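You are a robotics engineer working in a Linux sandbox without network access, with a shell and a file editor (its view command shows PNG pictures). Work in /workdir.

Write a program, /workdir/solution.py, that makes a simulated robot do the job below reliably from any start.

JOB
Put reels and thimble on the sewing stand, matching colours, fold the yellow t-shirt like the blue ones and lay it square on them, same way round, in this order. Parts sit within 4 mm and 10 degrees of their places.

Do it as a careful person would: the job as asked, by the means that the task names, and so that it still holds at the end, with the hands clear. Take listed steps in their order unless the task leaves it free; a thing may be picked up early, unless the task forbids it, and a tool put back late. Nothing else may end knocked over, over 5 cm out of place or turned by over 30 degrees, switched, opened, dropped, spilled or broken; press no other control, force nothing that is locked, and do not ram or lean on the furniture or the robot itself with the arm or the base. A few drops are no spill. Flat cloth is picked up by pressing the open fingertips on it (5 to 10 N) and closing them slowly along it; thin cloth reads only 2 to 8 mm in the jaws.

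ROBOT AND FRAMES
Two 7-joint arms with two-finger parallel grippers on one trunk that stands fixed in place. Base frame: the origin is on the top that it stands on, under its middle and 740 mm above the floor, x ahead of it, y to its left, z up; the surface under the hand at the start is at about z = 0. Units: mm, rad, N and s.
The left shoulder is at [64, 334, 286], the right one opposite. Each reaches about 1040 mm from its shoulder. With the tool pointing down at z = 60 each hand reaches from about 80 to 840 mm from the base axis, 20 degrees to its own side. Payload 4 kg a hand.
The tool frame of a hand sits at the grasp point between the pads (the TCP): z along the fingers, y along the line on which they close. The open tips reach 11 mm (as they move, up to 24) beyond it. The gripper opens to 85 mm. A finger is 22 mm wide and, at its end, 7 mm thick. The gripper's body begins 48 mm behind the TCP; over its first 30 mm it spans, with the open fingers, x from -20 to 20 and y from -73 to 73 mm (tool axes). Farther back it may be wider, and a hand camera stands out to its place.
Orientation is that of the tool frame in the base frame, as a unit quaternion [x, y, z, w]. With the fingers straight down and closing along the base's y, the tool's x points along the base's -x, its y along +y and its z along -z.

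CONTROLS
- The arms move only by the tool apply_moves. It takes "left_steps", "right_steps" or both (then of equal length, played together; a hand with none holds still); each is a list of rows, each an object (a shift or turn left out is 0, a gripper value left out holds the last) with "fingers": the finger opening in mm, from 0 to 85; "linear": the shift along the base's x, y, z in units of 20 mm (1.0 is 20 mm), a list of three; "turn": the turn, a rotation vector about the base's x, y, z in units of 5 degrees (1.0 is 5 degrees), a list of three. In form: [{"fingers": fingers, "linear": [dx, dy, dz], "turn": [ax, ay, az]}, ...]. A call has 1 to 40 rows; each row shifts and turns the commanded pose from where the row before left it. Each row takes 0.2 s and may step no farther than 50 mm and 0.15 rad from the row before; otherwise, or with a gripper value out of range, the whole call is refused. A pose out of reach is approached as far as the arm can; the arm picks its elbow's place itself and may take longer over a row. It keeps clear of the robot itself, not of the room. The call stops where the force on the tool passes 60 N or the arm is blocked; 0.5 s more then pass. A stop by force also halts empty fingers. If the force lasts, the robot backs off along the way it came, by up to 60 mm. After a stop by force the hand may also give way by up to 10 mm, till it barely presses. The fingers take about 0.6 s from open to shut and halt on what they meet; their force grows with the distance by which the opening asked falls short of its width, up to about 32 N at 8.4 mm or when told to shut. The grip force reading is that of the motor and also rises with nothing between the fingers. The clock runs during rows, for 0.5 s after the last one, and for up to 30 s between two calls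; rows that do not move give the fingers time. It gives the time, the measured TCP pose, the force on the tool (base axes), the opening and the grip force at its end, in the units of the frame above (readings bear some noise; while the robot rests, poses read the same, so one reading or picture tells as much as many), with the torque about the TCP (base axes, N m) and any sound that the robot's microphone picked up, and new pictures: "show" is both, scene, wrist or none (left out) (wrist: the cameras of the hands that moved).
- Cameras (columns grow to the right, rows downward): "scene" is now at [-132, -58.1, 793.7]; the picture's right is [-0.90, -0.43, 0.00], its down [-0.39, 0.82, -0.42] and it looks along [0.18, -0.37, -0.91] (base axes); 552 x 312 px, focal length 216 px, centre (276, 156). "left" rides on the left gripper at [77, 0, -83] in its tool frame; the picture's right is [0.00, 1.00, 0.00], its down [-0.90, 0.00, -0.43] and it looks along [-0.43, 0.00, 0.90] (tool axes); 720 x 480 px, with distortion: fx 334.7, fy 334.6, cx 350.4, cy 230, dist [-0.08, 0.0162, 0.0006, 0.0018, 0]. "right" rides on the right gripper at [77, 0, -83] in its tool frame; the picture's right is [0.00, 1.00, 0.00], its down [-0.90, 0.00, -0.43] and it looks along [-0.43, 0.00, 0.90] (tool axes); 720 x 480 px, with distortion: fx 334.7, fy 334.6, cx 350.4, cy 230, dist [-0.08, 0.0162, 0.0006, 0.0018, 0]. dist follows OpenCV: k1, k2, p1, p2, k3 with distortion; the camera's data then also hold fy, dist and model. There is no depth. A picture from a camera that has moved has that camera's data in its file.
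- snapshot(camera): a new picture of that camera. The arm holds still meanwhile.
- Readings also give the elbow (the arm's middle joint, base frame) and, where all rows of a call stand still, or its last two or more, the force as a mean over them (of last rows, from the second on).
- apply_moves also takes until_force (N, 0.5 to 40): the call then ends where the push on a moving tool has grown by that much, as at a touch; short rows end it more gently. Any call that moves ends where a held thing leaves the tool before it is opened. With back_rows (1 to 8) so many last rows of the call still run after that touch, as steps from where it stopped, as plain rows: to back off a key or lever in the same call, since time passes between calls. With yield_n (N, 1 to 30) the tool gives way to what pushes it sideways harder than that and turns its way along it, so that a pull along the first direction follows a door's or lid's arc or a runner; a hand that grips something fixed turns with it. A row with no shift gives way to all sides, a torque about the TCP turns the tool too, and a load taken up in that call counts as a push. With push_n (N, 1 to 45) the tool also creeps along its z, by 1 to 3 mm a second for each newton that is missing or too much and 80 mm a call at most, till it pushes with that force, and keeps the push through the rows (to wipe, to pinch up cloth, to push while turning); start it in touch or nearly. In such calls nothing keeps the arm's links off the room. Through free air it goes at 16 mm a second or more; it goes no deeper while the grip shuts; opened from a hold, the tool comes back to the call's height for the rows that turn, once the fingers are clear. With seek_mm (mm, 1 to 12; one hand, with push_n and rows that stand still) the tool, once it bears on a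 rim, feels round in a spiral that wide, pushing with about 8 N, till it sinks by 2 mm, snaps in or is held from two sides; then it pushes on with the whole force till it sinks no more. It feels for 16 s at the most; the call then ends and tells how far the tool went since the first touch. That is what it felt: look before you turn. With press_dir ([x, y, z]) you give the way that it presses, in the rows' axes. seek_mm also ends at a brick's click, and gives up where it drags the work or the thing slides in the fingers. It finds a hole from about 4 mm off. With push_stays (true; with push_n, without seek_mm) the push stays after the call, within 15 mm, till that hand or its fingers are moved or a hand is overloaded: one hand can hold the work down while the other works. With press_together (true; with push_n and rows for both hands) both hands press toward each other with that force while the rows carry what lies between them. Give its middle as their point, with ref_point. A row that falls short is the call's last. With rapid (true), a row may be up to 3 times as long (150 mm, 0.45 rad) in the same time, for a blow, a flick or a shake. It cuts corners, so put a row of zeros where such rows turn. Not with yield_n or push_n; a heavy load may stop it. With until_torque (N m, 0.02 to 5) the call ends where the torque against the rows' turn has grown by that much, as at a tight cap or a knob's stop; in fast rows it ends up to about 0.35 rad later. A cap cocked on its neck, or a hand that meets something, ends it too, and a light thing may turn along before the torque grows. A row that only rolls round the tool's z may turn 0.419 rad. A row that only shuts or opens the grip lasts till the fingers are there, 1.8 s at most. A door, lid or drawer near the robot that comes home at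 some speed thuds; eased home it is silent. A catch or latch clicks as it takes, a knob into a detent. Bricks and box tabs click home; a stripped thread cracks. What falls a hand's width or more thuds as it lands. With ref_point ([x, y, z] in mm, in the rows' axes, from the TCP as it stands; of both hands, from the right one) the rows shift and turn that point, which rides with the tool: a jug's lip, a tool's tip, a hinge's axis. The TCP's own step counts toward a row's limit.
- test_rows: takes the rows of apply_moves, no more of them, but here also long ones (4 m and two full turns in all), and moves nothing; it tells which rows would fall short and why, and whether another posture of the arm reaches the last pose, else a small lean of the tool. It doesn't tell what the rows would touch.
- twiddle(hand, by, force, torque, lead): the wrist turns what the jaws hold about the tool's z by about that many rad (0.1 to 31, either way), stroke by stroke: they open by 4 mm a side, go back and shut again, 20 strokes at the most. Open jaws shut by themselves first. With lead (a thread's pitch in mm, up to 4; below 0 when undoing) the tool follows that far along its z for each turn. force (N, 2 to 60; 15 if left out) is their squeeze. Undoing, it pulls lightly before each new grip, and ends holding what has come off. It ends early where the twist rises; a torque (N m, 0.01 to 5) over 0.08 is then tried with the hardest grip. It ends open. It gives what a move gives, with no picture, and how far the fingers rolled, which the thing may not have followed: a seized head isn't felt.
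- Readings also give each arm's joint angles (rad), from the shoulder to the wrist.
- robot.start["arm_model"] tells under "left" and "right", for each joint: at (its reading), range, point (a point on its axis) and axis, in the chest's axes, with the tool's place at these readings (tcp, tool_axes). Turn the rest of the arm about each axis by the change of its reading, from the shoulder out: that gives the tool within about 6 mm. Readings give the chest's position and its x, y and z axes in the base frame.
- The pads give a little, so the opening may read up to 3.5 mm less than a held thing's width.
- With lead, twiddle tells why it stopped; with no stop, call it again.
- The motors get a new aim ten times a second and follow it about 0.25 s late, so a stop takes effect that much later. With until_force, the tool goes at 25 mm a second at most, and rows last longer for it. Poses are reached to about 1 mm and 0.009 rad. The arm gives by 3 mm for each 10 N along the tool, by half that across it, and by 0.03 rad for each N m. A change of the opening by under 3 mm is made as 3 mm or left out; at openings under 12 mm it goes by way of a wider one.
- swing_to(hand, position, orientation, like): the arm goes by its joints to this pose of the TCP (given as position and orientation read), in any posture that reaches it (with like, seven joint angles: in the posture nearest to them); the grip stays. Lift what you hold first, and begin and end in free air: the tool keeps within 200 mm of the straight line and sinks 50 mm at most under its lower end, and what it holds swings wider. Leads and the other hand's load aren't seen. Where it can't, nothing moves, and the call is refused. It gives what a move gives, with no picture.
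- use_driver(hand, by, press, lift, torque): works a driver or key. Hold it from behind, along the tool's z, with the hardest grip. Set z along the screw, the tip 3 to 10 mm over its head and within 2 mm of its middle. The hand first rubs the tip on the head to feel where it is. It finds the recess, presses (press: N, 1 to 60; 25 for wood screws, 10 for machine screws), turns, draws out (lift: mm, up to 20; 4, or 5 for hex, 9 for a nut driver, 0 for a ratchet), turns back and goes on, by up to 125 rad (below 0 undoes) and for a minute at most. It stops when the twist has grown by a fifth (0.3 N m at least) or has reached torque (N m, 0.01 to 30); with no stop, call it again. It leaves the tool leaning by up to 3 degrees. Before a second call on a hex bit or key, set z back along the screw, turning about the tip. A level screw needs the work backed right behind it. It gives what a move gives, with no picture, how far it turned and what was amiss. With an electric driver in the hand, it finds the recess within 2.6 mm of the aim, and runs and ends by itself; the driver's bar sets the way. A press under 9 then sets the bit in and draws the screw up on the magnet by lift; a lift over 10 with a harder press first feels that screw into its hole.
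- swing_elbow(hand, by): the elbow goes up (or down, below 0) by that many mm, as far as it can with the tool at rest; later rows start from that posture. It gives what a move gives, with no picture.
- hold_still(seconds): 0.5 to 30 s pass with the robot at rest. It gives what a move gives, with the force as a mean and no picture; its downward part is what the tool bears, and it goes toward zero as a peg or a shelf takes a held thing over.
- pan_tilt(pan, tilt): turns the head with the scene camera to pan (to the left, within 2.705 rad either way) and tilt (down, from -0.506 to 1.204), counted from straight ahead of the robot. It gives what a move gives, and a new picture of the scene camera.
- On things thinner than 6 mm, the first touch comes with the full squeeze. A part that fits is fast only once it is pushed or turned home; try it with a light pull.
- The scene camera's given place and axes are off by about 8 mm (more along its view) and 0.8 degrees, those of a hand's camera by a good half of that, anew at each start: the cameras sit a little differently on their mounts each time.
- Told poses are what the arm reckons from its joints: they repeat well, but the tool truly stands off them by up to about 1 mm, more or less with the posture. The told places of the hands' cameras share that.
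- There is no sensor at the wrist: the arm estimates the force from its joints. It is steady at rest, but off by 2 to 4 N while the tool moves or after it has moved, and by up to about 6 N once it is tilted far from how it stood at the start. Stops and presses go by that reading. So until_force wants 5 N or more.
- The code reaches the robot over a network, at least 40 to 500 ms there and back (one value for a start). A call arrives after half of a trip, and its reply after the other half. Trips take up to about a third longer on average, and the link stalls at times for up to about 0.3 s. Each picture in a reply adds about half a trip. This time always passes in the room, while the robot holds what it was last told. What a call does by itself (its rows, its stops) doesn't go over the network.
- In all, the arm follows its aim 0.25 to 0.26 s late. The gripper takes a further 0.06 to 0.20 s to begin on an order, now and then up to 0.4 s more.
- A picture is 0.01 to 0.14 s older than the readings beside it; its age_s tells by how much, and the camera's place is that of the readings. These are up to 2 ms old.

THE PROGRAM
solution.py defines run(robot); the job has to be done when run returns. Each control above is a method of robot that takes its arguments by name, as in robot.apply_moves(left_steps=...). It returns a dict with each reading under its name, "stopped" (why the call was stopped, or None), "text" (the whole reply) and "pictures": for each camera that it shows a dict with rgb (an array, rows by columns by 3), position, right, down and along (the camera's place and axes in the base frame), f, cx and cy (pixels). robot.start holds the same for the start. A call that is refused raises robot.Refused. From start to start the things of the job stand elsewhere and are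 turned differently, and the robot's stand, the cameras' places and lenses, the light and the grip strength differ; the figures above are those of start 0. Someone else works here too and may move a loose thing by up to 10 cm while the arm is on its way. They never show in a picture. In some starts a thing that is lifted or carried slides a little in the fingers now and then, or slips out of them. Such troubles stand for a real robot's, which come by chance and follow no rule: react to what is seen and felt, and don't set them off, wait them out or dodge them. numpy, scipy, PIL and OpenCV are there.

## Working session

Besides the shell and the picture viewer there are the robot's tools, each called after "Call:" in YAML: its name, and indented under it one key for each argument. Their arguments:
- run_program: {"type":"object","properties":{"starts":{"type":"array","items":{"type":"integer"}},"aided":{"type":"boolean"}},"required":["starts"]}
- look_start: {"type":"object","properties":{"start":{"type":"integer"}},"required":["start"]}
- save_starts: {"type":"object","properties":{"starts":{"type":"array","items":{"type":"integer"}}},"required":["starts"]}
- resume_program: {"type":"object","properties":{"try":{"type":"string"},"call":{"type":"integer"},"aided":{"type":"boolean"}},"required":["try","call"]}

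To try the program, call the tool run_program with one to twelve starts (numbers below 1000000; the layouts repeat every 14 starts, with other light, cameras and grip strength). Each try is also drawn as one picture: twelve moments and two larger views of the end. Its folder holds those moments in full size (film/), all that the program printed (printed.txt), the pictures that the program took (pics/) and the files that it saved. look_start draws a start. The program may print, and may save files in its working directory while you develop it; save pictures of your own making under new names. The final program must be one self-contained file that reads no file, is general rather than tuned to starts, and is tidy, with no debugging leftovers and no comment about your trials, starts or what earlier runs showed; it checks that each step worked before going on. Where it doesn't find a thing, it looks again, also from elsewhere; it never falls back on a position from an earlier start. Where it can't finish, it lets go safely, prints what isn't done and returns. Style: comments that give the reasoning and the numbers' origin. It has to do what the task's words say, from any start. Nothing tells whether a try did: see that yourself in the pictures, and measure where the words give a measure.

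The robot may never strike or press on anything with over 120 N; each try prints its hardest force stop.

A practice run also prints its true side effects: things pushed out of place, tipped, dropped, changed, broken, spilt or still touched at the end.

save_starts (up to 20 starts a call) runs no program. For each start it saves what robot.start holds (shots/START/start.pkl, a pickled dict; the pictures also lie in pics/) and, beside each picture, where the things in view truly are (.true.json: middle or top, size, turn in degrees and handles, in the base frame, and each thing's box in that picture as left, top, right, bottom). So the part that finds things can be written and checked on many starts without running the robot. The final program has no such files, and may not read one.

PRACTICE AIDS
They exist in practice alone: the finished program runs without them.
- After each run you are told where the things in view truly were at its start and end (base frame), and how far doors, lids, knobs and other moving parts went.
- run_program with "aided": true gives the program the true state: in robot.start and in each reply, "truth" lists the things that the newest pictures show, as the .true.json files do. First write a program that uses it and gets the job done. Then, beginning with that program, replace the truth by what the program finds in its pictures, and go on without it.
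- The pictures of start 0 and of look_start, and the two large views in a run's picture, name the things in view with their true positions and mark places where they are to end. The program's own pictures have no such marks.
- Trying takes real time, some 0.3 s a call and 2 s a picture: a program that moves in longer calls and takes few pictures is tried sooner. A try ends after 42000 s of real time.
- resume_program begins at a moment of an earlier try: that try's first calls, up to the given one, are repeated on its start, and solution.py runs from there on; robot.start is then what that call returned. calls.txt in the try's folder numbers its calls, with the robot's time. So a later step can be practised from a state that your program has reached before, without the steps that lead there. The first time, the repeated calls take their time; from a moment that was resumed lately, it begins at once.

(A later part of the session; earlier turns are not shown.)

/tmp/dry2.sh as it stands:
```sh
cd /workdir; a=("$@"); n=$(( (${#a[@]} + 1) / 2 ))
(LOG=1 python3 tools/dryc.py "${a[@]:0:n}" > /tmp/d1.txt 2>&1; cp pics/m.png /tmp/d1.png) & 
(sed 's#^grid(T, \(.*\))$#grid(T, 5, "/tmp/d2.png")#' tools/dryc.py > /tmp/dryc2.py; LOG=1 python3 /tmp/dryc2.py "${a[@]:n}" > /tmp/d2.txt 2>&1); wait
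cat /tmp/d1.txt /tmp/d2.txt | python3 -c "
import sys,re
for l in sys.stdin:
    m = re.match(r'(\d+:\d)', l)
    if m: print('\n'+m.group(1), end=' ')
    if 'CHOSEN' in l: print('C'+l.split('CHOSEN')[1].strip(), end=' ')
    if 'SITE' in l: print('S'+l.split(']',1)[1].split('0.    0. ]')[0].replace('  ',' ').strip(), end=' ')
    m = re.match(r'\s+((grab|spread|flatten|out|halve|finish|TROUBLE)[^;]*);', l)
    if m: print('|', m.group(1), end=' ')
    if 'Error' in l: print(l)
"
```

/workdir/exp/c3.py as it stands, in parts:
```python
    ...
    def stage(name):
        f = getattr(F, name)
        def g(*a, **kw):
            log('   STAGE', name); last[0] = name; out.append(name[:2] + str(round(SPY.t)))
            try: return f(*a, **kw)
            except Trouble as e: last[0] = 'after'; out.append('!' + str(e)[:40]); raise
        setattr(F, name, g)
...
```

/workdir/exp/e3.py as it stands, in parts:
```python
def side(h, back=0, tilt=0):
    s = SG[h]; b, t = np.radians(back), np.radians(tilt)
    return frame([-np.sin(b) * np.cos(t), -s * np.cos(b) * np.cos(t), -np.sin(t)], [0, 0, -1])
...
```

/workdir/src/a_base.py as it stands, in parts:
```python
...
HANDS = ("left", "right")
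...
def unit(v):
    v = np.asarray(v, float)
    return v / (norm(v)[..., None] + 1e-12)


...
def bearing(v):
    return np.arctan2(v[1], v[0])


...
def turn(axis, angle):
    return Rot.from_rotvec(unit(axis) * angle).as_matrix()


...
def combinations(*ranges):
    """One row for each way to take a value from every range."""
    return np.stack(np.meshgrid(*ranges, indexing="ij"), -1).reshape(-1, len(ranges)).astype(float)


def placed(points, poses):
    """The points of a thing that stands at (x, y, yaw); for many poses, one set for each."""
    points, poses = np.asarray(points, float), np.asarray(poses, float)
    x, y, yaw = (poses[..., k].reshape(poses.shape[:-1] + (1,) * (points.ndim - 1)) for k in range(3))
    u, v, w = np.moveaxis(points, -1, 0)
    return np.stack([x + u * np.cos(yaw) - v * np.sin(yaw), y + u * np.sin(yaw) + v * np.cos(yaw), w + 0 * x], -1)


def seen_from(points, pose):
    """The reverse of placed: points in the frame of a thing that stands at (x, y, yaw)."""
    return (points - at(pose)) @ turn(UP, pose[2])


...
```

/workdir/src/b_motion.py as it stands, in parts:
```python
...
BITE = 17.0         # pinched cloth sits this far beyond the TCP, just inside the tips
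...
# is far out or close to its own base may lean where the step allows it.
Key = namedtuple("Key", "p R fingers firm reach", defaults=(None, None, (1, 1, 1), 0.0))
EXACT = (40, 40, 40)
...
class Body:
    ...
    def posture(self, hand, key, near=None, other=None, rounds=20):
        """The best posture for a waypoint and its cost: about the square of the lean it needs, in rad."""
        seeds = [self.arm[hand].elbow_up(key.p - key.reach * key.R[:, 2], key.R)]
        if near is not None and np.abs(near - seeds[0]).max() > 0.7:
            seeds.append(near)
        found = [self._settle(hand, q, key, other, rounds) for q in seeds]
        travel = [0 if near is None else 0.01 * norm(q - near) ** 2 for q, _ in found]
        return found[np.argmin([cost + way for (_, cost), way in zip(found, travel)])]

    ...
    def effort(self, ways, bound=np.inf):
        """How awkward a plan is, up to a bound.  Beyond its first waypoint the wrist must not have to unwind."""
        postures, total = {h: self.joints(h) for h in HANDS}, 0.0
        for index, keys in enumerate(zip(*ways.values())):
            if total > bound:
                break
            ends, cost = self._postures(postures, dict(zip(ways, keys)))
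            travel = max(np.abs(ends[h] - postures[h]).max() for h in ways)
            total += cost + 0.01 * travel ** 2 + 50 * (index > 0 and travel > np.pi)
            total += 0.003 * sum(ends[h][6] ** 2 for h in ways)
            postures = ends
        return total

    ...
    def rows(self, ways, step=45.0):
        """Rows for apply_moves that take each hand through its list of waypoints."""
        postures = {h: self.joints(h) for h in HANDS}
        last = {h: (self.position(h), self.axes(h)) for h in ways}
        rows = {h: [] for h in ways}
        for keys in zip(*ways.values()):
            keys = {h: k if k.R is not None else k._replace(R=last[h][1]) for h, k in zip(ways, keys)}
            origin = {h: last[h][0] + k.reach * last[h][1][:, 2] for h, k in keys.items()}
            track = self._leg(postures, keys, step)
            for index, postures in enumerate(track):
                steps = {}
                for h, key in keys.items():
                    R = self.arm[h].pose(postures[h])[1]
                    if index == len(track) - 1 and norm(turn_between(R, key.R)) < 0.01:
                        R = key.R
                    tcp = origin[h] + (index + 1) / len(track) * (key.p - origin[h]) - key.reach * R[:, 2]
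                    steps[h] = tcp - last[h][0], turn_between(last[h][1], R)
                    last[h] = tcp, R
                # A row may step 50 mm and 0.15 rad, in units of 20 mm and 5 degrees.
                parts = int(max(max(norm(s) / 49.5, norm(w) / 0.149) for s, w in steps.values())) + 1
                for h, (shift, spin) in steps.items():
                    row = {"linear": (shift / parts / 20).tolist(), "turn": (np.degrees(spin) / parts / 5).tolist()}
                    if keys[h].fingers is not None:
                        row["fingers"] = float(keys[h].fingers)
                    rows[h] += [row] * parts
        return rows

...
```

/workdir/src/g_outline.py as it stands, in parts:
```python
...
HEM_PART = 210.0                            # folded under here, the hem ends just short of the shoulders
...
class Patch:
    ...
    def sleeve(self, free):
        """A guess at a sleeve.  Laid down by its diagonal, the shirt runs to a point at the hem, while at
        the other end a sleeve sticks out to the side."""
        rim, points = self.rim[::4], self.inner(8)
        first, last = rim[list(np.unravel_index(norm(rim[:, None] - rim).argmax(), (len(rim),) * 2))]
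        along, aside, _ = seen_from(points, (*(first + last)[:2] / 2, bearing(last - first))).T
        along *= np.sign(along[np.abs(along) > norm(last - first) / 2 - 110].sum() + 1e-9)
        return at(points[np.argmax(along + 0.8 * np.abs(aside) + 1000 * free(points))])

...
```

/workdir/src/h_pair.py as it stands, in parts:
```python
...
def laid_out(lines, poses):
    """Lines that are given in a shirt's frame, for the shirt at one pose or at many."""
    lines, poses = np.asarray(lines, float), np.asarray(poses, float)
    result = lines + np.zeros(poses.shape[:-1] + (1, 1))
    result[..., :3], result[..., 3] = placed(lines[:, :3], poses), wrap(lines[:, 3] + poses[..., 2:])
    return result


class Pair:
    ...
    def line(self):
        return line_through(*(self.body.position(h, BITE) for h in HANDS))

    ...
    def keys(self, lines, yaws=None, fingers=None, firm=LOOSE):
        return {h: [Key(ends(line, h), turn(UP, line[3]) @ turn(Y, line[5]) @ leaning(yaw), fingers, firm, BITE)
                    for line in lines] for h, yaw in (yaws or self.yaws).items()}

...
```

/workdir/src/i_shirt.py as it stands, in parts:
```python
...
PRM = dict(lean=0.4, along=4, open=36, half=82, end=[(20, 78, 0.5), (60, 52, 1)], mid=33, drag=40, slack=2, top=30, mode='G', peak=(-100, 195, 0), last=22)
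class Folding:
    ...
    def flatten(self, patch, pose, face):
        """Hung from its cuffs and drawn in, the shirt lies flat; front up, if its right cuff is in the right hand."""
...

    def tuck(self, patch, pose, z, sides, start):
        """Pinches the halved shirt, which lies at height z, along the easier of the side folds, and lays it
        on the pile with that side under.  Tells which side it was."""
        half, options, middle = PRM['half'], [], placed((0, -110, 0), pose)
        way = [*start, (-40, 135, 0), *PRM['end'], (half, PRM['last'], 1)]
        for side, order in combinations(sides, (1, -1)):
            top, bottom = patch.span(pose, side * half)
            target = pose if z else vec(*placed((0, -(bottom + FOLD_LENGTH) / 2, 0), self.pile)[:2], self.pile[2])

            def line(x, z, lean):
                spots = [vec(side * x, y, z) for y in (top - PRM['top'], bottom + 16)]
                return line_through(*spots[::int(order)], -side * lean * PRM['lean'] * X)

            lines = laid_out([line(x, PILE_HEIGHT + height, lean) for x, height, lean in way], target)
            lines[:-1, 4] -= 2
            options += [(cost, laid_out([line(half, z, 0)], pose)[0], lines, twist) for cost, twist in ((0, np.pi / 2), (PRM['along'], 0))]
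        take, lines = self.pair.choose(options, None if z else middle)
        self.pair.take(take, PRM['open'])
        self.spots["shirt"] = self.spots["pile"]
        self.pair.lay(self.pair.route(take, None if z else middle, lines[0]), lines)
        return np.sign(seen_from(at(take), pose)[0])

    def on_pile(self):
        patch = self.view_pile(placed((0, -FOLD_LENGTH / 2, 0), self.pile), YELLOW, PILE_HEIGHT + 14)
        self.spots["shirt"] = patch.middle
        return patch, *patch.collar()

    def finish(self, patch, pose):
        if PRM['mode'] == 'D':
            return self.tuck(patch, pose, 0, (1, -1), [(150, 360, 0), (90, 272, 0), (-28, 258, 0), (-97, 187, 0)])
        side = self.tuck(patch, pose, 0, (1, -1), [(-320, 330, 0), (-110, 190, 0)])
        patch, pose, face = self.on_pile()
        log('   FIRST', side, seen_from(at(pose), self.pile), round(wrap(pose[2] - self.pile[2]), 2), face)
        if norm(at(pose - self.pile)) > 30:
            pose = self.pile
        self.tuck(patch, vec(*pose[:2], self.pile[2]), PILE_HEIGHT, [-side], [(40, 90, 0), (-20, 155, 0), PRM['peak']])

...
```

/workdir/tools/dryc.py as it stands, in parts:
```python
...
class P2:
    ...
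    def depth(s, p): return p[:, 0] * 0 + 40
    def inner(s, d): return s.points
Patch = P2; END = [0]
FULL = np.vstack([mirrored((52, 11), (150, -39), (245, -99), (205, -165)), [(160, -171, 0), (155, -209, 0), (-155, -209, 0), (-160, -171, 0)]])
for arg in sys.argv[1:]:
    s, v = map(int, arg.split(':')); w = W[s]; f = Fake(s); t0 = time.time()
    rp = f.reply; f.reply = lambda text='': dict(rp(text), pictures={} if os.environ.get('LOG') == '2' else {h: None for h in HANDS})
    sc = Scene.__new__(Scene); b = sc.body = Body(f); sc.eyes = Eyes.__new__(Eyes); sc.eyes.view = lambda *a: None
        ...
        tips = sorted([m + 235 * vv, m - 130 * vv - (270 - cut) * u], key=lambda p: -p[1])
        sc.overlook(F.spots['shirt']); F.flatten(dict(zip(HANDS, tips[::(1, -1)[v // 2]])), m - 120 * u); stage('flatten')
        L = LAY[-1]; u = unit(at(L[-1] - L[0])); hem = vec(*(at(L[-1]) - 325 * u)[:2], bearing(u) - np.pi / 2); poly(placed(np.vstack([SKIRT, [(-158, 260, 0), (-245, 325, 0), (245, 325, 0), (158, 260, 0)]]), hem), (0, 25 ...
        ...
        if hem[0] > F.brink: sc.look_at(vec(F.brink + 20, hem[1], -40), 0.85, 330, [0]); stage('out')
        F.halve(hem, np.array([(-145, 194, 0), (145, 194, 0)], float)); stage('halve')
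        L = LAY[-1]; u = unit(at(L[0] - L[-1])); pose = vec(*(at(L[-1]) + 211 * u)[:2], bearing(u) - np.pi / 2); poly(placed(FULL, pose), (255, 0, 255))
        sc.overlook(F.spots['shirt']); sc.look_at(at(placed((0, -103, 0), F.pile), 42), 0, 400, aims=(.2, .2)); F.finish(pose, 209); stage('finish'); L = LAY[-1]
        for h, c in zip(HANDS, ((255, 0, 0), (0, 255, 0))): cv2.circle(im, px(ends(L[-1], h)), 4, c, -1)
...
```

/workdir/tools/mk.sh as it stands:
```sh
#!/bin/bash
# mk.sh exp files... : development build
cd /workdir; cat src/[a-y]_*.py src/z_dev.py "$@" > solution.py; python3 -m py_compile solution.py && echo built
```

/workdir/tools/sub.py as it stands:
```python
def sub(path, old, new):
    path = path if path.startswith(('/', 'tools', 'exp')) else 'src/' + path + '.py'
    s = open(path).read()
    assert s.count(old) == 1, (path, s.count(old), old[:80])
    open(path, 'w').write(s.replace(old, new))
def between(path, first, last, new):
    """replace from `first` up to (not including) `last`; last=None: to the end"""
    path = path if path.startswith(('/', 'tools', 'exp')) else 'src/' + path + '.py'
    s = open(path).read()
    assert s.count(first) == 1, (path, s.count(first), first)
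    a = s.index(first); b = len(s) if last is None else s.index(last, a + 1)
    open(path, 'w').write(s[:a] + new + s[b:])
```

View /workdir/pics/m.png

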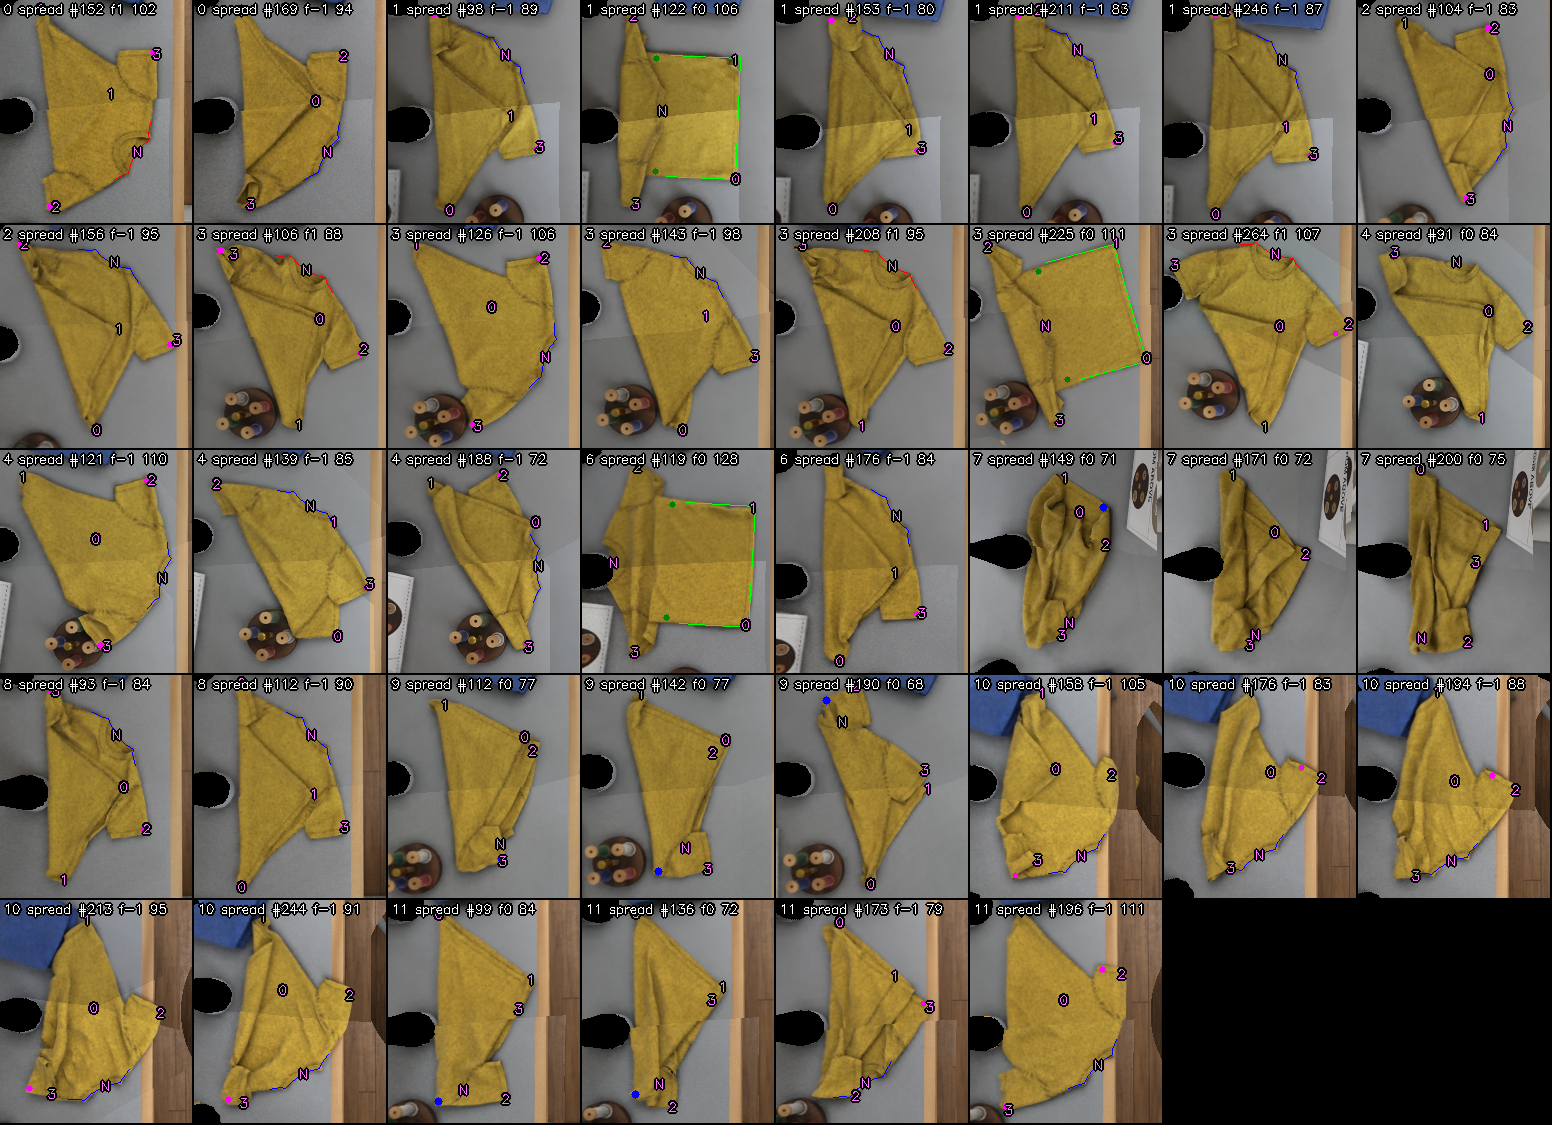

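```bash
cd /workdir && cat > /tmp/e2.py <<'EOF'
exec(open('/workdir/tools/sub.py').read())
sub('g_outline', "the other end a sleeve sticks out to the side.", "the other end a sleeve sticks out away from the robot.")
sub('g_outline', "along, aside, _ = seen_from(points, (*(first + last)[:2] / 2, bearing(last - first))).T", "along = (points - (first + last) / 2) @ unit(last - first)")
sub('g_outline', "0.8 * np.abs(aside)", "0.8 * points[:, 0]")
sub('tools/dryc.py', "    def inner(s, d): return s.points\n", """    def inner(s, d): return s.points
    def span(s, pose, x): return -7, -210
    def cuff(s, pose, side, free): return s.cf[0 if side > 0 else 1]
    def collar(s): return F.pile, 1
    middle = np.zeros(3)
""")
sub('tools/dryc.py', "F.flatten(dict(zip(HANDS, tips[::(1, -1)[v // 2]])), m - 120 * u)", "p = P2(0, 0, 0); p.cf = tips[::(1, -1)[v // 2]]; p.middle = m - 120 * u; F.flatten(p, 0, 1)")
sub('tools/dryc.py', "np.array([(-145, 194, 0), (145, 194, 0)], float)", "np.array([(-145, HEM_PART, 0), (145, HEM_PART, 0)], float)")
sub('tools/dryc.py', "F.finish(pose, 209); stage('finish')", "F.finish(p, pose); stage('finish'); F.on_pile(); stage('out')")
EOF
python3 /tmp/e2.py && tools/mk.sh exp/c3.py && time bash /tmp/dry2.sh 0:0 1:1 2:0 3:0 4:1 5:0 6:1 7:0 8:0 9:1 10:0 11:1 12:0 13:1
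```

```text
built

0:0 | grab 25 S1.5 [ 155.5 -302.5  25.   0.  240.   0.   0. ] | spread 51 C2.0 [0. 0.] S2.3 [ 155.5 -317.5  25.   0.  226.   0.   0. ] | flatten 78 C2.1 [-1.6 -1.6] | halve 97 C0.9 [ 1.6 -1.6] C0.2 [ 1.6 -1.6] | finish 174 | out 179 
1:1 | grab 25 S2.0 [ 136.5 -291.5  25.   0.  240.   0.   0. ] | spread 49 C0.1 [0. 0.] S1.8 [ 136.5 -306.5  25.   0.  226.   0.   0. ] | flatten 73 C2.8 [-1.6  1.6] | halve 92 C0.6 [ 1.6 -1.6] C0.2 [ 1.6 -1.6] | finish 164 | out 168 
2:0 | grab 25 S1.6 [ 218.5 -321.5  25.   0.3 240.   0.   0. ] | spread 50 C0.2 [0. 0.] S1.9 [ 203.5 -306.5  25.   0.3 226.   0.   0. ] | flatten 74 C0.9 [-1.6 -1.6] | halve 93 C0.7 [ 1.6 -1.6] C0.2 [ 1.6 -1.6] | finish 171 | out 175 
3:0 | grab 31 S4.3 [ 218.5 -366.5  68.   0.3 240.   0.   0. ] | spread 54 C0.1 [0. 0.] S3.2 [ 248.5 -366.5  25.   0.5 226.   0.   0. ] | flatten 76 C1.1 [-1.6 -1.6] | halve 95 C3.2 [ 1.6 -1.6] C0.2 [ 1.6 -1.6] | finish 187 | out 193 
4:1 | grab 32 S4.8 [ 256.5 -374.5  68.   0.5 240.   0.   0. ] | spread 55 C0.1 [-3.1  0. ] S3.4 [ 121.5 -344.5  25.   0.  226.   0.   0. ] | flatten 81 C10.5 [-1.6  1.6] | halve 105  ROOM -4 r12@237,-501,123 C3.6 [ 1.6 -1.6] C0.2 [ 1.6 -1.6] | finish 196 | out 202 
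5:0 | grab 28 S7.4 [162.5 216.5 105.  -0.2 240. | spread 52 C1.6 [0. 0.] S9.1 [177.5 216.5 25.  -0.2 226. | flatten 75 | out 82 C19.2 [-1.6 -1.6] | halve 105  ARMS -37 6/6 C6.8 [ 1.6 -1.6] C6.7 [0. 0.] | finish 224  ARMS -2 5/6  ARMS -42 2/6 ROOM -24 r15@104,368,326  ARMS -40 1/6 ROOM -10 r10@94,389,293  ARMS -5 0/6 ROOM -8 r10@109,381,287  ARMS -4 1/6  ARMS -91 1/6  ARMS -33 1/6 ROOM -19 r3@-39,59,410  ARMS -12 0/7  ARMS -55 1/6  JUMP 0.7 | out 226 
6:1 | grab 26 S1.5 [ 174.5 -306.5  25.   0.  240.   0.   0. ] | spread 49 C0.2 [0. 0.] S1.7 [ 144.5 -321.5  25.   0.  226.   0.   0. ] | flatten 74 C1.1 [-1.6  1.6] | halve 93 C3.2 [ 1.6 -1.6] C0.2 [ 1.6 -1.6] | finish 214  ARMS -14 15/4  SHORT right row 2 5mm 0.00rad q=[0.08, 1.25, -1.88, 1.55, 0.04, 2.04, 0.94] ARMS -35 9/4  ARMS -56 6/4  ARMS -51 6/5 | out 219 
7:0 | grab 32 S5.6 [150.5 291.5 68.  0. 240. | spread 56 C34.9 [-3.1  0. ] S11.5 [225.5 246.5 25.  -0.4 226. | flatten 96  ROOM -11 l13@392,464,181  ROOM -23 l13@372,482,75  ROOM -2 l13@371,482,96  ROOM -17 l13@506,342,208  ROOM -22 l13@451,377,209  ROOM -14 l13@391,458,179 C0.7 [-1.6  1.6] | halve 120 C6.4 [0. 0.] C0.5 [ 1.6 -1.6] | finish 201  SHORT left row 1 12mm 0.02rad q=[0.91, 1.3, -0.23, 0.32, 0.01, 2.04, 0.28] | out 205 
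8:0 | grab 25 S2.1 [ 128.5 -306.5  25.   0.  240.   0.   0. ] | spread 49 C1.8 [0. 0.] S2.8 [ 128.5 -321.5  25.   0.  226.   0.   0. ] | flatten 76 | out 83 C5.4 [-1.6 -1.6] | halve 106 C2.0 [ 1.6 -1.6] C0.3 [ 1.6 -1.6] | finish 191  ARMS -8 4/5  ARMS -7 4/5  ARMS -10 4/6 | out 195 
9:1 | grab 30 S2.0 [ 226.5 -344.5  25.   0.2 240.   0.   0. ] | spread 55  ARMS -13 13/3 C0.1 [0. 0.] S2.8 [ 226.5 -344.5  25.   0.2 226.   0.   0. ] | flatten 81 | out 88 C1.4 [-1.6 -1.6] | halve 105 C1.0 [ 1.6 -1.6] C0.2 [ 1.6 -1.6] | finish 194 | out 198 
10:0 | grab 32 S7.1 [170.5 261.5 105.  -0.2 240. | spread 59 C2.2 [0. 0.] S7.8 [170.5 261.5 25.  -0.2 226. | flatten 84 | out 90 C16.0 [-1.6  1.6] | halve 110 C12.5 [ 1.6 -1.6] C7.2 [-3.1  0. ] | finish 246  ARMS -75 0/6 ROOM -36 r6@116,366,327  ROOM -5 r10@61,404,322  SHORT right row 2 4mm 0.01rad q=[1.42, 1.37, 0.25, 0.03, -1.17, 1.36, 2.12] ARMS -80 1/6 ROOM -38 r3@-54,41,447  ROOM -12 r3@-22,48,451  ROOM -12 r3@-23,50,446  ROOM -11 r3@-22,52,440  ROOM -43 r2@-43,-32,305  ROOM -38 r3@-57,44,438  ROOM -46 r3@-80,39,431  ARMS -58 1/7 ROOM -46 r11@66,368,282  ARMS -59 2/6 | out 253 
11:1 | grab 29 S4.7 [ 147.5 -302.5  68.   0.  240.   0.   0. ] | spread 55 C6.3 [0. 0.] S5.9 [ 147.5 -317.5  25.   0.2 226.   0.   0. ] | flatten 78 | out 86 C14.6 [-1.6 -1.6] | halve 104 C3.5 [ 1.6 -1.6] C0.9 [1.6 1.6] | finish 199 | out 205 
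12:0 | grab 25 S1.9 [ 219.5 -336.5  25.   0.3 240.   0.   0. ] | spread 50 C0.1 [0. 0.] S2.1 [ 204.5 -321.5  25.   0.3 226.   0.   0. ] | flatten 72 C0.9 [-1.6 -1.6] | halve 93 C1.5 [ 1.6 -1.6] C0.3 [ 1.6 -1.6] | finish 179 | out 184 
13:1 | grab 28 S2.1 [ 219.5 -351.5  25.   0.2 240.   0.   0. ] | spread 53 C0.1 [0. 0.] S2.7 [ 219.5 -336.5  25.   0.2 226.   0.   0. ] | flatten 77 | out 84 C1.6 [-1.6 -1.6] | halve 103 C0.9 [ 1.6 -1.6] C0.2 [ 1.6 -1.6] | finish 202 | out 206 
real	1m53.329s
user	3m30.751s
sys	0m3.595s
```

```bash
cd /workdir && awk '/^6:1/{f=1} f' /tmp/d1.txt | awk '/halve [0-9]+/{g=1} g' | cut -c1-230 | head -70
```

```text
  halve 93;apply overlook 14 96 [445,-168,380] [0.9,0.8,0.1,0.4,-0.1,1.8,-0.9] [445,-448,380] [-0.1,0.2,0.3,1.4,-0.1,1.6,0.4] 
apply look_from 13 99 [254,38,345] [1.4,0.2,0.4,1.5,0.0,1.6,-2.6] [445,-448,380] [-0.1,0.2,0.3,1.4,-0.1,1.6,0.4] 
   OPTION 0 1.6 [4.8 3.2 4.2 7.7] [ 351.2 -227.4    0.    -1.4   78.5] [304.9 162.5  64.   -2.1  78.5]
   OPTION 0 1.6 [67.3 31.9 37.7 26.6] [ 379.7 -388.9    0.    -1.4   78.5] [215.8  24.9  64.   -2.1  78.5]
   OPTION 0 1.6 [ 5.1 52.   3.4  3.8] [ 351.2 -227.4    0.     1.7   78.5] [304.9 162.5  64.    1.   78.5]
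   OPTION 0 1.6 [17.4  8.6 22.  10.9] [ 379.7 -388.9    0.     1.7   78.5] [215.8  24.9  64.    1.   78.5]
   OPTION 4 0 [4. 4. 4. 4.] [ 351.2 -227.4    0.    -1.4   78.5] [304.9 162.5  64.   -2.1  78.5]
   OPTION 4 0 [4. 4. 4. 4.] [ 379.7 -388.9    0.    -1.4   78.5] [215.8  24.9  64.   -2.1  78.5]
   OPTION 4 0 [4. 4. 4. 4.] [ 351.2 -227.4    0.     1.7   78.5] [304.9 162.5  64.    1.   78.5]
   OPTION 4 0 [4. 4. 4. 4.] [ 379.7 -388.9    0.     1.7   78.5] [215.8  24.9  64.    1.   78.5]
   CHOSEN 3.2 [ 1.6 -1.6]
apply take 10 102 [339,6,317] [1.2,0.3,0.3,1.4,-0.0,1.5,-1.8] [365,-422,344] [0.2,0.2,0.4,1.6,0.1,1.6,-1.1] 
apply take 10 104 [425,-25,289] [0.9,0.5,0.2,1.3,-0.1,1.4,-1.1] [283,-403,307] [0.3,0.3,0.7,1.7,-0.0,1.7,-2.1] 
apply take 9 107 [498,-200,216] [0.9,1.1,0.2,0.4,-0.1,1.7,-1.0] [212,-256,214] [0.5,0.2,0.6,2.2,-0.3,1.4,-2.7] 
apply pinch 10 110 [482,-203,196] [0.9,1.1,0.1,0.5,-0.2,1.6,-1.0] [227,-252,194] [0.5,0.2,0.4,2.2,-0.2,1.2,-1.5] 
apply pinch 10 112 [468,-206,176] [0.9,1.1,0.1,0.5,-0.2,1.6,-1.0] [241,-248,175] [0.4,0.2,0.1,2.2,-0.1,1.1,-0.3] 
apply pinch 10 115 [457,-208,160] [0.9,1.1,0.1,0.5,-0.2,1.6,-1.0] [252,-245,159] [0.3,0.2,-0.0,2.2,-0.1,1.0,0.7] 
apply pinch 9 117 [442,-211,141] [0.9,1.1,0.1,0.6,-0.2,1.5,-1.0] [265,-242,141] [0.1,0.2,-0.3,2.3,0.0,0.8,1.9] 
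apply pinch 9 120 [431,-213,56] [0.9,1.1,0.1,0.8,-0.2,1.3,-1.0] [275,-240,56] [0.1,0.5,-0.3,2.4,0.3,0.4,2.6] 
apply pinch 12 123 [431,-213,35] [0.9,1.2,0.1,0.8,-0.2,1.3,-1.0] [275,-240,34] [0.2,0.5,-0.3,2.4,0.4,0.3,2.5] 
apply lay 12 126 [429,-207,62] [0.9,1.1,0.1,0.9,-0.3,1.2,-1.0] [279,-248,62] [0.5,0.4,0.2,2.4,-0.1,0.4,1.6] 
apply lay 12 129 [427,-200,92] [0.9,1.0,0.1,0.9,-0.3,1.2,-1.1] [280,-253,91] [1.5,0.5,0.9,2.5,-0.1,0.5,0.1] 
swing lay 0 130 [427,-200,92] [0.9,1.0,0.1,0.9,-0.3,1.2,-1.1] [280,-253,91] [0.8,0.4,0.0,2.4,0.6,0.6,-0.8] 
apply lay 12 133 [425,-197,105] [0.9,0.9,0.1,1.1,-0.3,1.1,-1.1] [286,-262,105] [0.4,0.3,0.0,2.4,0.0,0.6,-0.8] 
apply lay 12 136 [422,-190,138] [0.9,0.8,0.1,1.2,-0.4,1.0,-1.2] [292,-272,138] [0.6,0.2,0.4,2.3,-0.1,0.8,-2.2] 
apply lay 12 140 [387,-166,408] [0.8,0.7,0.1,0.6,-0.4,1.8,-1.3] [252,-228,403] [0.3,0.2,0.5,1.7,-0.4,2.0,-2.6] 
apply lay 12 143 [357,-176,402] [0.8,0.7,0.0,0.7,-0.5,1.8,-1.1] [213,-208,396] [0.1,0.2,0.3,1.8,-0.5,2.0,-1.7] 
apply lay 12 146 [343,-180,399] [0.8,0.6,-0.0,0.9,-0.5,1.6,-1.1] [200,-198,393] [-0.0,0.2,0.1,1.9,-0.5,2.0,-0.3] 
apply lay 12 149 [332,-188,399] [0.9,0.7,0.0,0.5,-0.3,1.9,-1.1] [191,-192,380] [-0.2,0.6,-0.1,2.1,-0.6,2.0,0.7] 
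apply lay 12 152 [323,-192,398] [1.0,0.7,0.0,0.5,-0.3,1.9,-1.1] [184,-178,372] [-0.1,1.1,-0.6,2.0,-0.6,2.0,1.5] 
swing lay 0 153 [323,-192,398] [1.0,0.7,0.0,0.5,-0.3,1.9,-1.1] [184,-178,372] [-0.1,1.1,-0.5,2.0,-0.6,2.0,1.5] 
apply lay 12 156 [317,-195,397] [1.0,0.8,0.0,0.4,-0.3,1.9,-1.1] [178,-163,384] [0.0,1.2,-1.5,1.6,-0.1,2.0,1.0]  ARMS -14 15/4
swing lay 0 158 [317,-195,397] [1.0,0.8,0.0,0.4,-0.3,1.9,-1.1] [178,-163,384] [0.0,1.2,-1.5,1.6,-0.1,2.0,1.0] 
apply lay 12 161 [282,-200,395] [1.3,0.6,0.3,0.8,-0.1,1.7,-1.7] [145,-155,391] [0.0,0.6,-1.5,1.6,0.1,2.0,1.7]  SHORT right row 2 5mm 0.00rad q=[0.08, 1.25, -1.88, 1.55, 0.04, 2.04, 0.94] ARMS -35 9/4
swing lay 0 163 [282,-200,395] [1.3,0.6,0.3,0.8,-0.1,1.7,-1.7] [145,-155,391] [0.9,0.2,0.0,1.6,-0.1,2.0,2.4] 
apply lay 11 166 [176,-208,389] [1.5,0.3,0.2,1.3,0.0,1.2,-1.5] [55,-131,385] [0.8,0.2,-0.5,1.7,-0.3,2.0,1.4]  ARMS -56 6/4
apply lay 11 169 [162,-208,381] [0.8,0.5,-0.2,1.4,-0.9,1.4,0.3] [27,-124,385] [1.0,0.2,-0.5,1.6,-0.2,1.9,1.0]  ARMS -51 6/5
apply lay 22 174 [375,124,79] [0.3,0.6,-0.0,1.9,-0.5,0.8,0.7] [242,210,79] [1.1,1.2,-0.3,0.7,0.2,1.7,1.2] 
apply let_go 1 175 [375,124,79] [0.3,0.6,-0.0,1.9,-0.5,0.8,0.7] [242,210,79] [1.1,1.2,-0.3,0.7,0.2,1.7,1.2] 
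apply let_go 3 176 [389,138,155] [0.3,0.5,0.0,1.8,-0.4,1.1,0.6] [253,227,155] [1.1,1.2,-0.3,0.3,0.2,2.0,1.3] 
apply lay 14 179 [426,189,226] [0.6,0.3,0.2,1.7,-0.0,1.1,-0.2] [209,169,226] [1.3,0.8,-0.0,1.0,-0.0,1.7,-0.5] 
apply lay 13 182 [324,327,315] [0.3,0.2,0.4,1.7,-0.1,1.7,0.1] [317,27,316] [1.1,0.3,0.2,1.4,-0.1,1.4,-0.9] 
apply make_way 7 184 [324,327,315] [0.3,0.2,0.4,1.7,-0.1,1.7,0.1] [489,-197,379] [0.5,0.3,0.4,1.2,-0.1,1.6,0.1] 
apply look_from 13 188 [253,36,358] [1.2,0.2,0.2,1.5,0.1,1.6,-2.6] [489,-197,379] [0.5,0.3,0.4,1.2,-0.1,1.6,0.1] 
   FIRST 1.0 [0. 0. 0.] 0.0 1
   OPTION 0 1.6 [ 8.8  1.9 12.4  4.9] [219.6  22.4  42.    1.   78.5] [219.6  22.4  64.    1.   78.5]
   OPTION 0 1.6 [0.8 0.2 0.9 0.7] [219.6  22.4  42.   -2.1  78.5] [219.6  22.4  64.   -2.1  78.5]
   OPTION 4 0 [4. 4. 4. 4.] [219.6  22.4  42.    1.   78.5] [219.6  22.4  64.    1.   78.5]
   OPTION 4 0 [4. 4. 4. 4.] [219.6  22.4  42.   -2.1  78.5] [219.6  22.4  64.   -2.1  78.5]
   CHOSEN 0.2 [ 1.6 -1.6]
apply take 15 192 [371,85,317] [0.8,0.2,0.1,1.6,0.0,1.4,-0.5] [250,-153,327] [0.7,0.2,-0.1,1.6,0.0,1.7,1.4] 
apply take 14 195 [345,-58,258] [0.9,0.4,0.0,1.5,-0.1,1.2,-0.3] [93,103,258] [1.3,0.4,-0.3,1.6,0.1,1.2,1.0] 
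apply pinch 5 197 [286,-20,98] [1.0,0.6,0.0,1.8,-0.1,0.8,-0.4] [153,65,98] [1.1,0.5,-0.3,1.9,0.2,0.7,1.0] 
apply pinch 12 200 [286,-20,76] [1.0,0.6,0.0,1.8,-0.1,0.8,-0.3] [153,65,75] [1.2,0.6,-0.2,2.0,0.2,0.6,1.0] 
apply lay 2 201 [308,14,148] [0.9,0.5,0.0,1.8,-0.0,1.0,-0.3] [178,99,148] [1.1,0.5,-0.3,1.7,0.2,0.9,1.1] 
apply lay 21 206 [282,-25,79] [1.3,0.7,0.2,1.7,0.2,1.0,-0.8] [149,61,80] [1.7,0.5,0.2,2.2,0.7,0.3,0.4] 
apply let_go 1 207 [282,-25,79] [1.3,0.7,0.2,1.7,0.2,1.0,-0.8] [149,61,80] [1.7,0.5,0.2,2.2,0.7,0.3,0.4] 
apply let_go 3 208 [272,-41,156] [1.3,0.6,0.1,1.6,0.2,1.2,-0.8] [135,51,157] [1.6,0.3,0.1,2.2,0.5,0.6,0.5] 
apply lay 13 211 [402,14,221] [1.0,0.5,0.2,1.5,0.0,1.2,-0.6] [188,4,222] [1.6,0.3,0.4,1.9,0.1,1.1,-0.4] 
apply lay 13 214 [304,156,316] [0.8,0.2,0.2,1.6,-0.0,1.6,-0.5] [303,-137,316] [1.2,0.2,0.7,1.6,-0.1,1.6,-0.5] 
  finish 214  ARMS -14 15/4  SHORT right row 2 5mm 0.00rad q=[0.08, 1.25, -1.88, 1.55, 0.04, 2.04, 0.94] ARMS -35 9/4  ARMS -56 6/4  ARMS -51 6/5;apply make_way 5 216 [304,156,316] [0.8,0.2,0.2,1.6,-0.0,1.6,-0.5] [489,-197,379] [0
apply look_from 13 219 [253,36,358] [1.3,0.2,0.3,1.5,0.0,1.6,-2.6] [489,-197,379] [0.7,0.4,0.7,1.2,-0.2,1.6,0.2] 
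  out 219; cpu 14
```

```bash
cd /workdir && cat > /tmp/e3.py <<'EOF'
exec(open('/workdir/tools/sub.py').read())
sub('b_motion', '''Key = namedtuple("Key", "p R fingers firm reach", defaults=(None, None, (1, 1, 1), 0.0))''',
 '''# On the way there the wrist may `unwind` from its stop by a whole turn.
Key = namedtuple("Key", "p R fingers firm reach unwind", defaults=(None, None, (1, 1, 1), 0.0, True))''')
sub('b_motion', '''        if near is not None and np.abs(near - seeds[0]).max() > 0.7:
            seeds.append(near)
''', '''        if near is not None and np.abs(near - seeds[0]).max() > 0.7:
            seeds = [near] + seeds * bool(key.unwind or np.abs(near - seeds[0]).max() < np.pi)
''')
sub('b_motion', '''"""How awkward a plan is, up to a bound.  Beyond its first waypoint the wrist must not have to unwind."""''', '''"""How awkward a plan is, up to a bound."""''')
sub('b_motion', "for index, keys in enumerate(zip(*ways.values())):\n            if total", "for keys in zip(*ways.values()):\n            if total")
sub('b_motion', '''total += cost + 0.01 * travel ** 2 + 50 * (index > 0 and travel > np.pi)
            total += 0.003''', '''total += cost + 0.01 * travel ** 2 + 0.003''')
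sub('h_pair', "fingers, firm, BITE)\n", "fingers, firm, BITE, bool(fingers))\n")
between('i_shirt', '    def tuck(self', '            top, bottom', '''    def tuck(self, patch, pose, z, sides, starts):
        """Pinches the halved shirt, which lies at height z, along the easier of the side folds, and lays it
        on the pile with that side under.  Tells which side it was."""
        half, options, middle = PRM['half'], [], placed((0, -110, 0), pose)
        for side, order, rank in combinations(sides, (1, -1), range(len(starts))):
            way = [*starts[int(rank)], (-40, 135, 0), *PRM['end'], (half, PRM['last'], 1)]
''')
sub('i_shirt', "options += [(cost, laid_out([line(half, z, 0)]", "options += [(cost + rank, laid_out([line(half, z, 0)]")
sub('i_shirt', "[(150, 360, 0), (90, 272, 0), (-28, 258, 0), (-97, 187, 0)])", "[[(150, 360, 0), (90, 272, 0), (-28, 258, 0), (-97, 187, 0)]])")
sub('i_shirt', "[(-320, 330, 0), (-110, 190, 0)])", "[[(x, 305, 0), (-140, 205, 0)] for x in (-260, -150)])")
sub('i_shirt', "[(40, 90, 0), (-20, 155, 0), PRM['peak']])", "[[(40, 90, 0), (-20, 155, 0), PRM['peak']]])")
EOF
python3 /tmp/e3.py && tools/mk.sh exp/c3.py && time PRM="dict(along=1)" bash /tmp/dry2.sh 0:0 1:1 2:0 3:0 4:1 5:0 6:1 7:0 8:0 9:1 10:0 11:1 12:0 13:1 | sed 's/| grab.*| halve/ halve/'
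```

```text
built

0:0  halve 97 C2.4 [-3.1  0. ] C0.2 [ 1.6 -1.6] | finish 169  SHORT right row 2 7mm 0.01rad q=[0.89, 1.26, 0.01, 0.23, 0.0, 2.04, 0.33] | out 173 
1:1  halve 92 C1.6 [-3.1  0. ] C0.2 [ 1.6 -1.6] | finish 161  SHORT right row 2 36mm 0.08rad q=[0.95, 1.4, -0.79, 0.03, 0.89, 2.04, 0.52] JUMP 0.9 | out 164 
2:0  halve 93 C2.0 [ 1.6 -1.6] C0.2 [ 1.6 -1.6] | finish 182 | out 186 
3:0  halve 95 C1.2 [ 1.6 -1.6] C0.2 [ 1.6 -1.6] | finish 187  ARMS -3 6/4 | out 193 
4:1  halve 105  ROOM -4 r12@237,-501,123 C1.0 [ 1.6 -1.6] C0.2 [ 1.6 -1.6] | finish 191 | out 197 
5:0  halve 105  ARMS -37 6/6 C6.4 [ 0.  -3.1] C3.7 [0. 0.] | finish 189 | out 191 
6:1  halve 93 C2.3 [ 0.  -3.1] C0.2 [ 1.6 -1.6] | finish 165  ARMS -1 2/6 | out 171 
7:0  halve 120 C3.4 [0. 0.] C0.8 [ 1.6 -1.6] | finish 193 | out 200 
8:0  halve 106 C2.8 [ 0.  -3.1] C0.3 [ 1.6 -1.6] | finish 182 | out 190 
9:1  halve 105 C1.0 [ 1.6 -1.6] C0.2 [ 1.6 -1.6] | finish 192 | out 196 
10:0  halve 110 C7.8 [ 0.  -3.1] C7.4 [-3.1  0. ] | finish 199 | out 210 
11:1  halve 104 C4.9 [-3.1  0. ] C0.8 [1.6 1.6] | finish 173 | out 180 
12:0  halve 93 C1.2 [ 1.6 -1.6] C0.3 [ 1.6 -1.6] | finish 190 | out 194 
13:1  halve 103 C0.7 [ 1.6 -1.6] C0.2 [ 1.6 -1.6] | finish 200 | out 205 
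real	2m8.271s
user	4m1.287s
sys	0m3.219s
```

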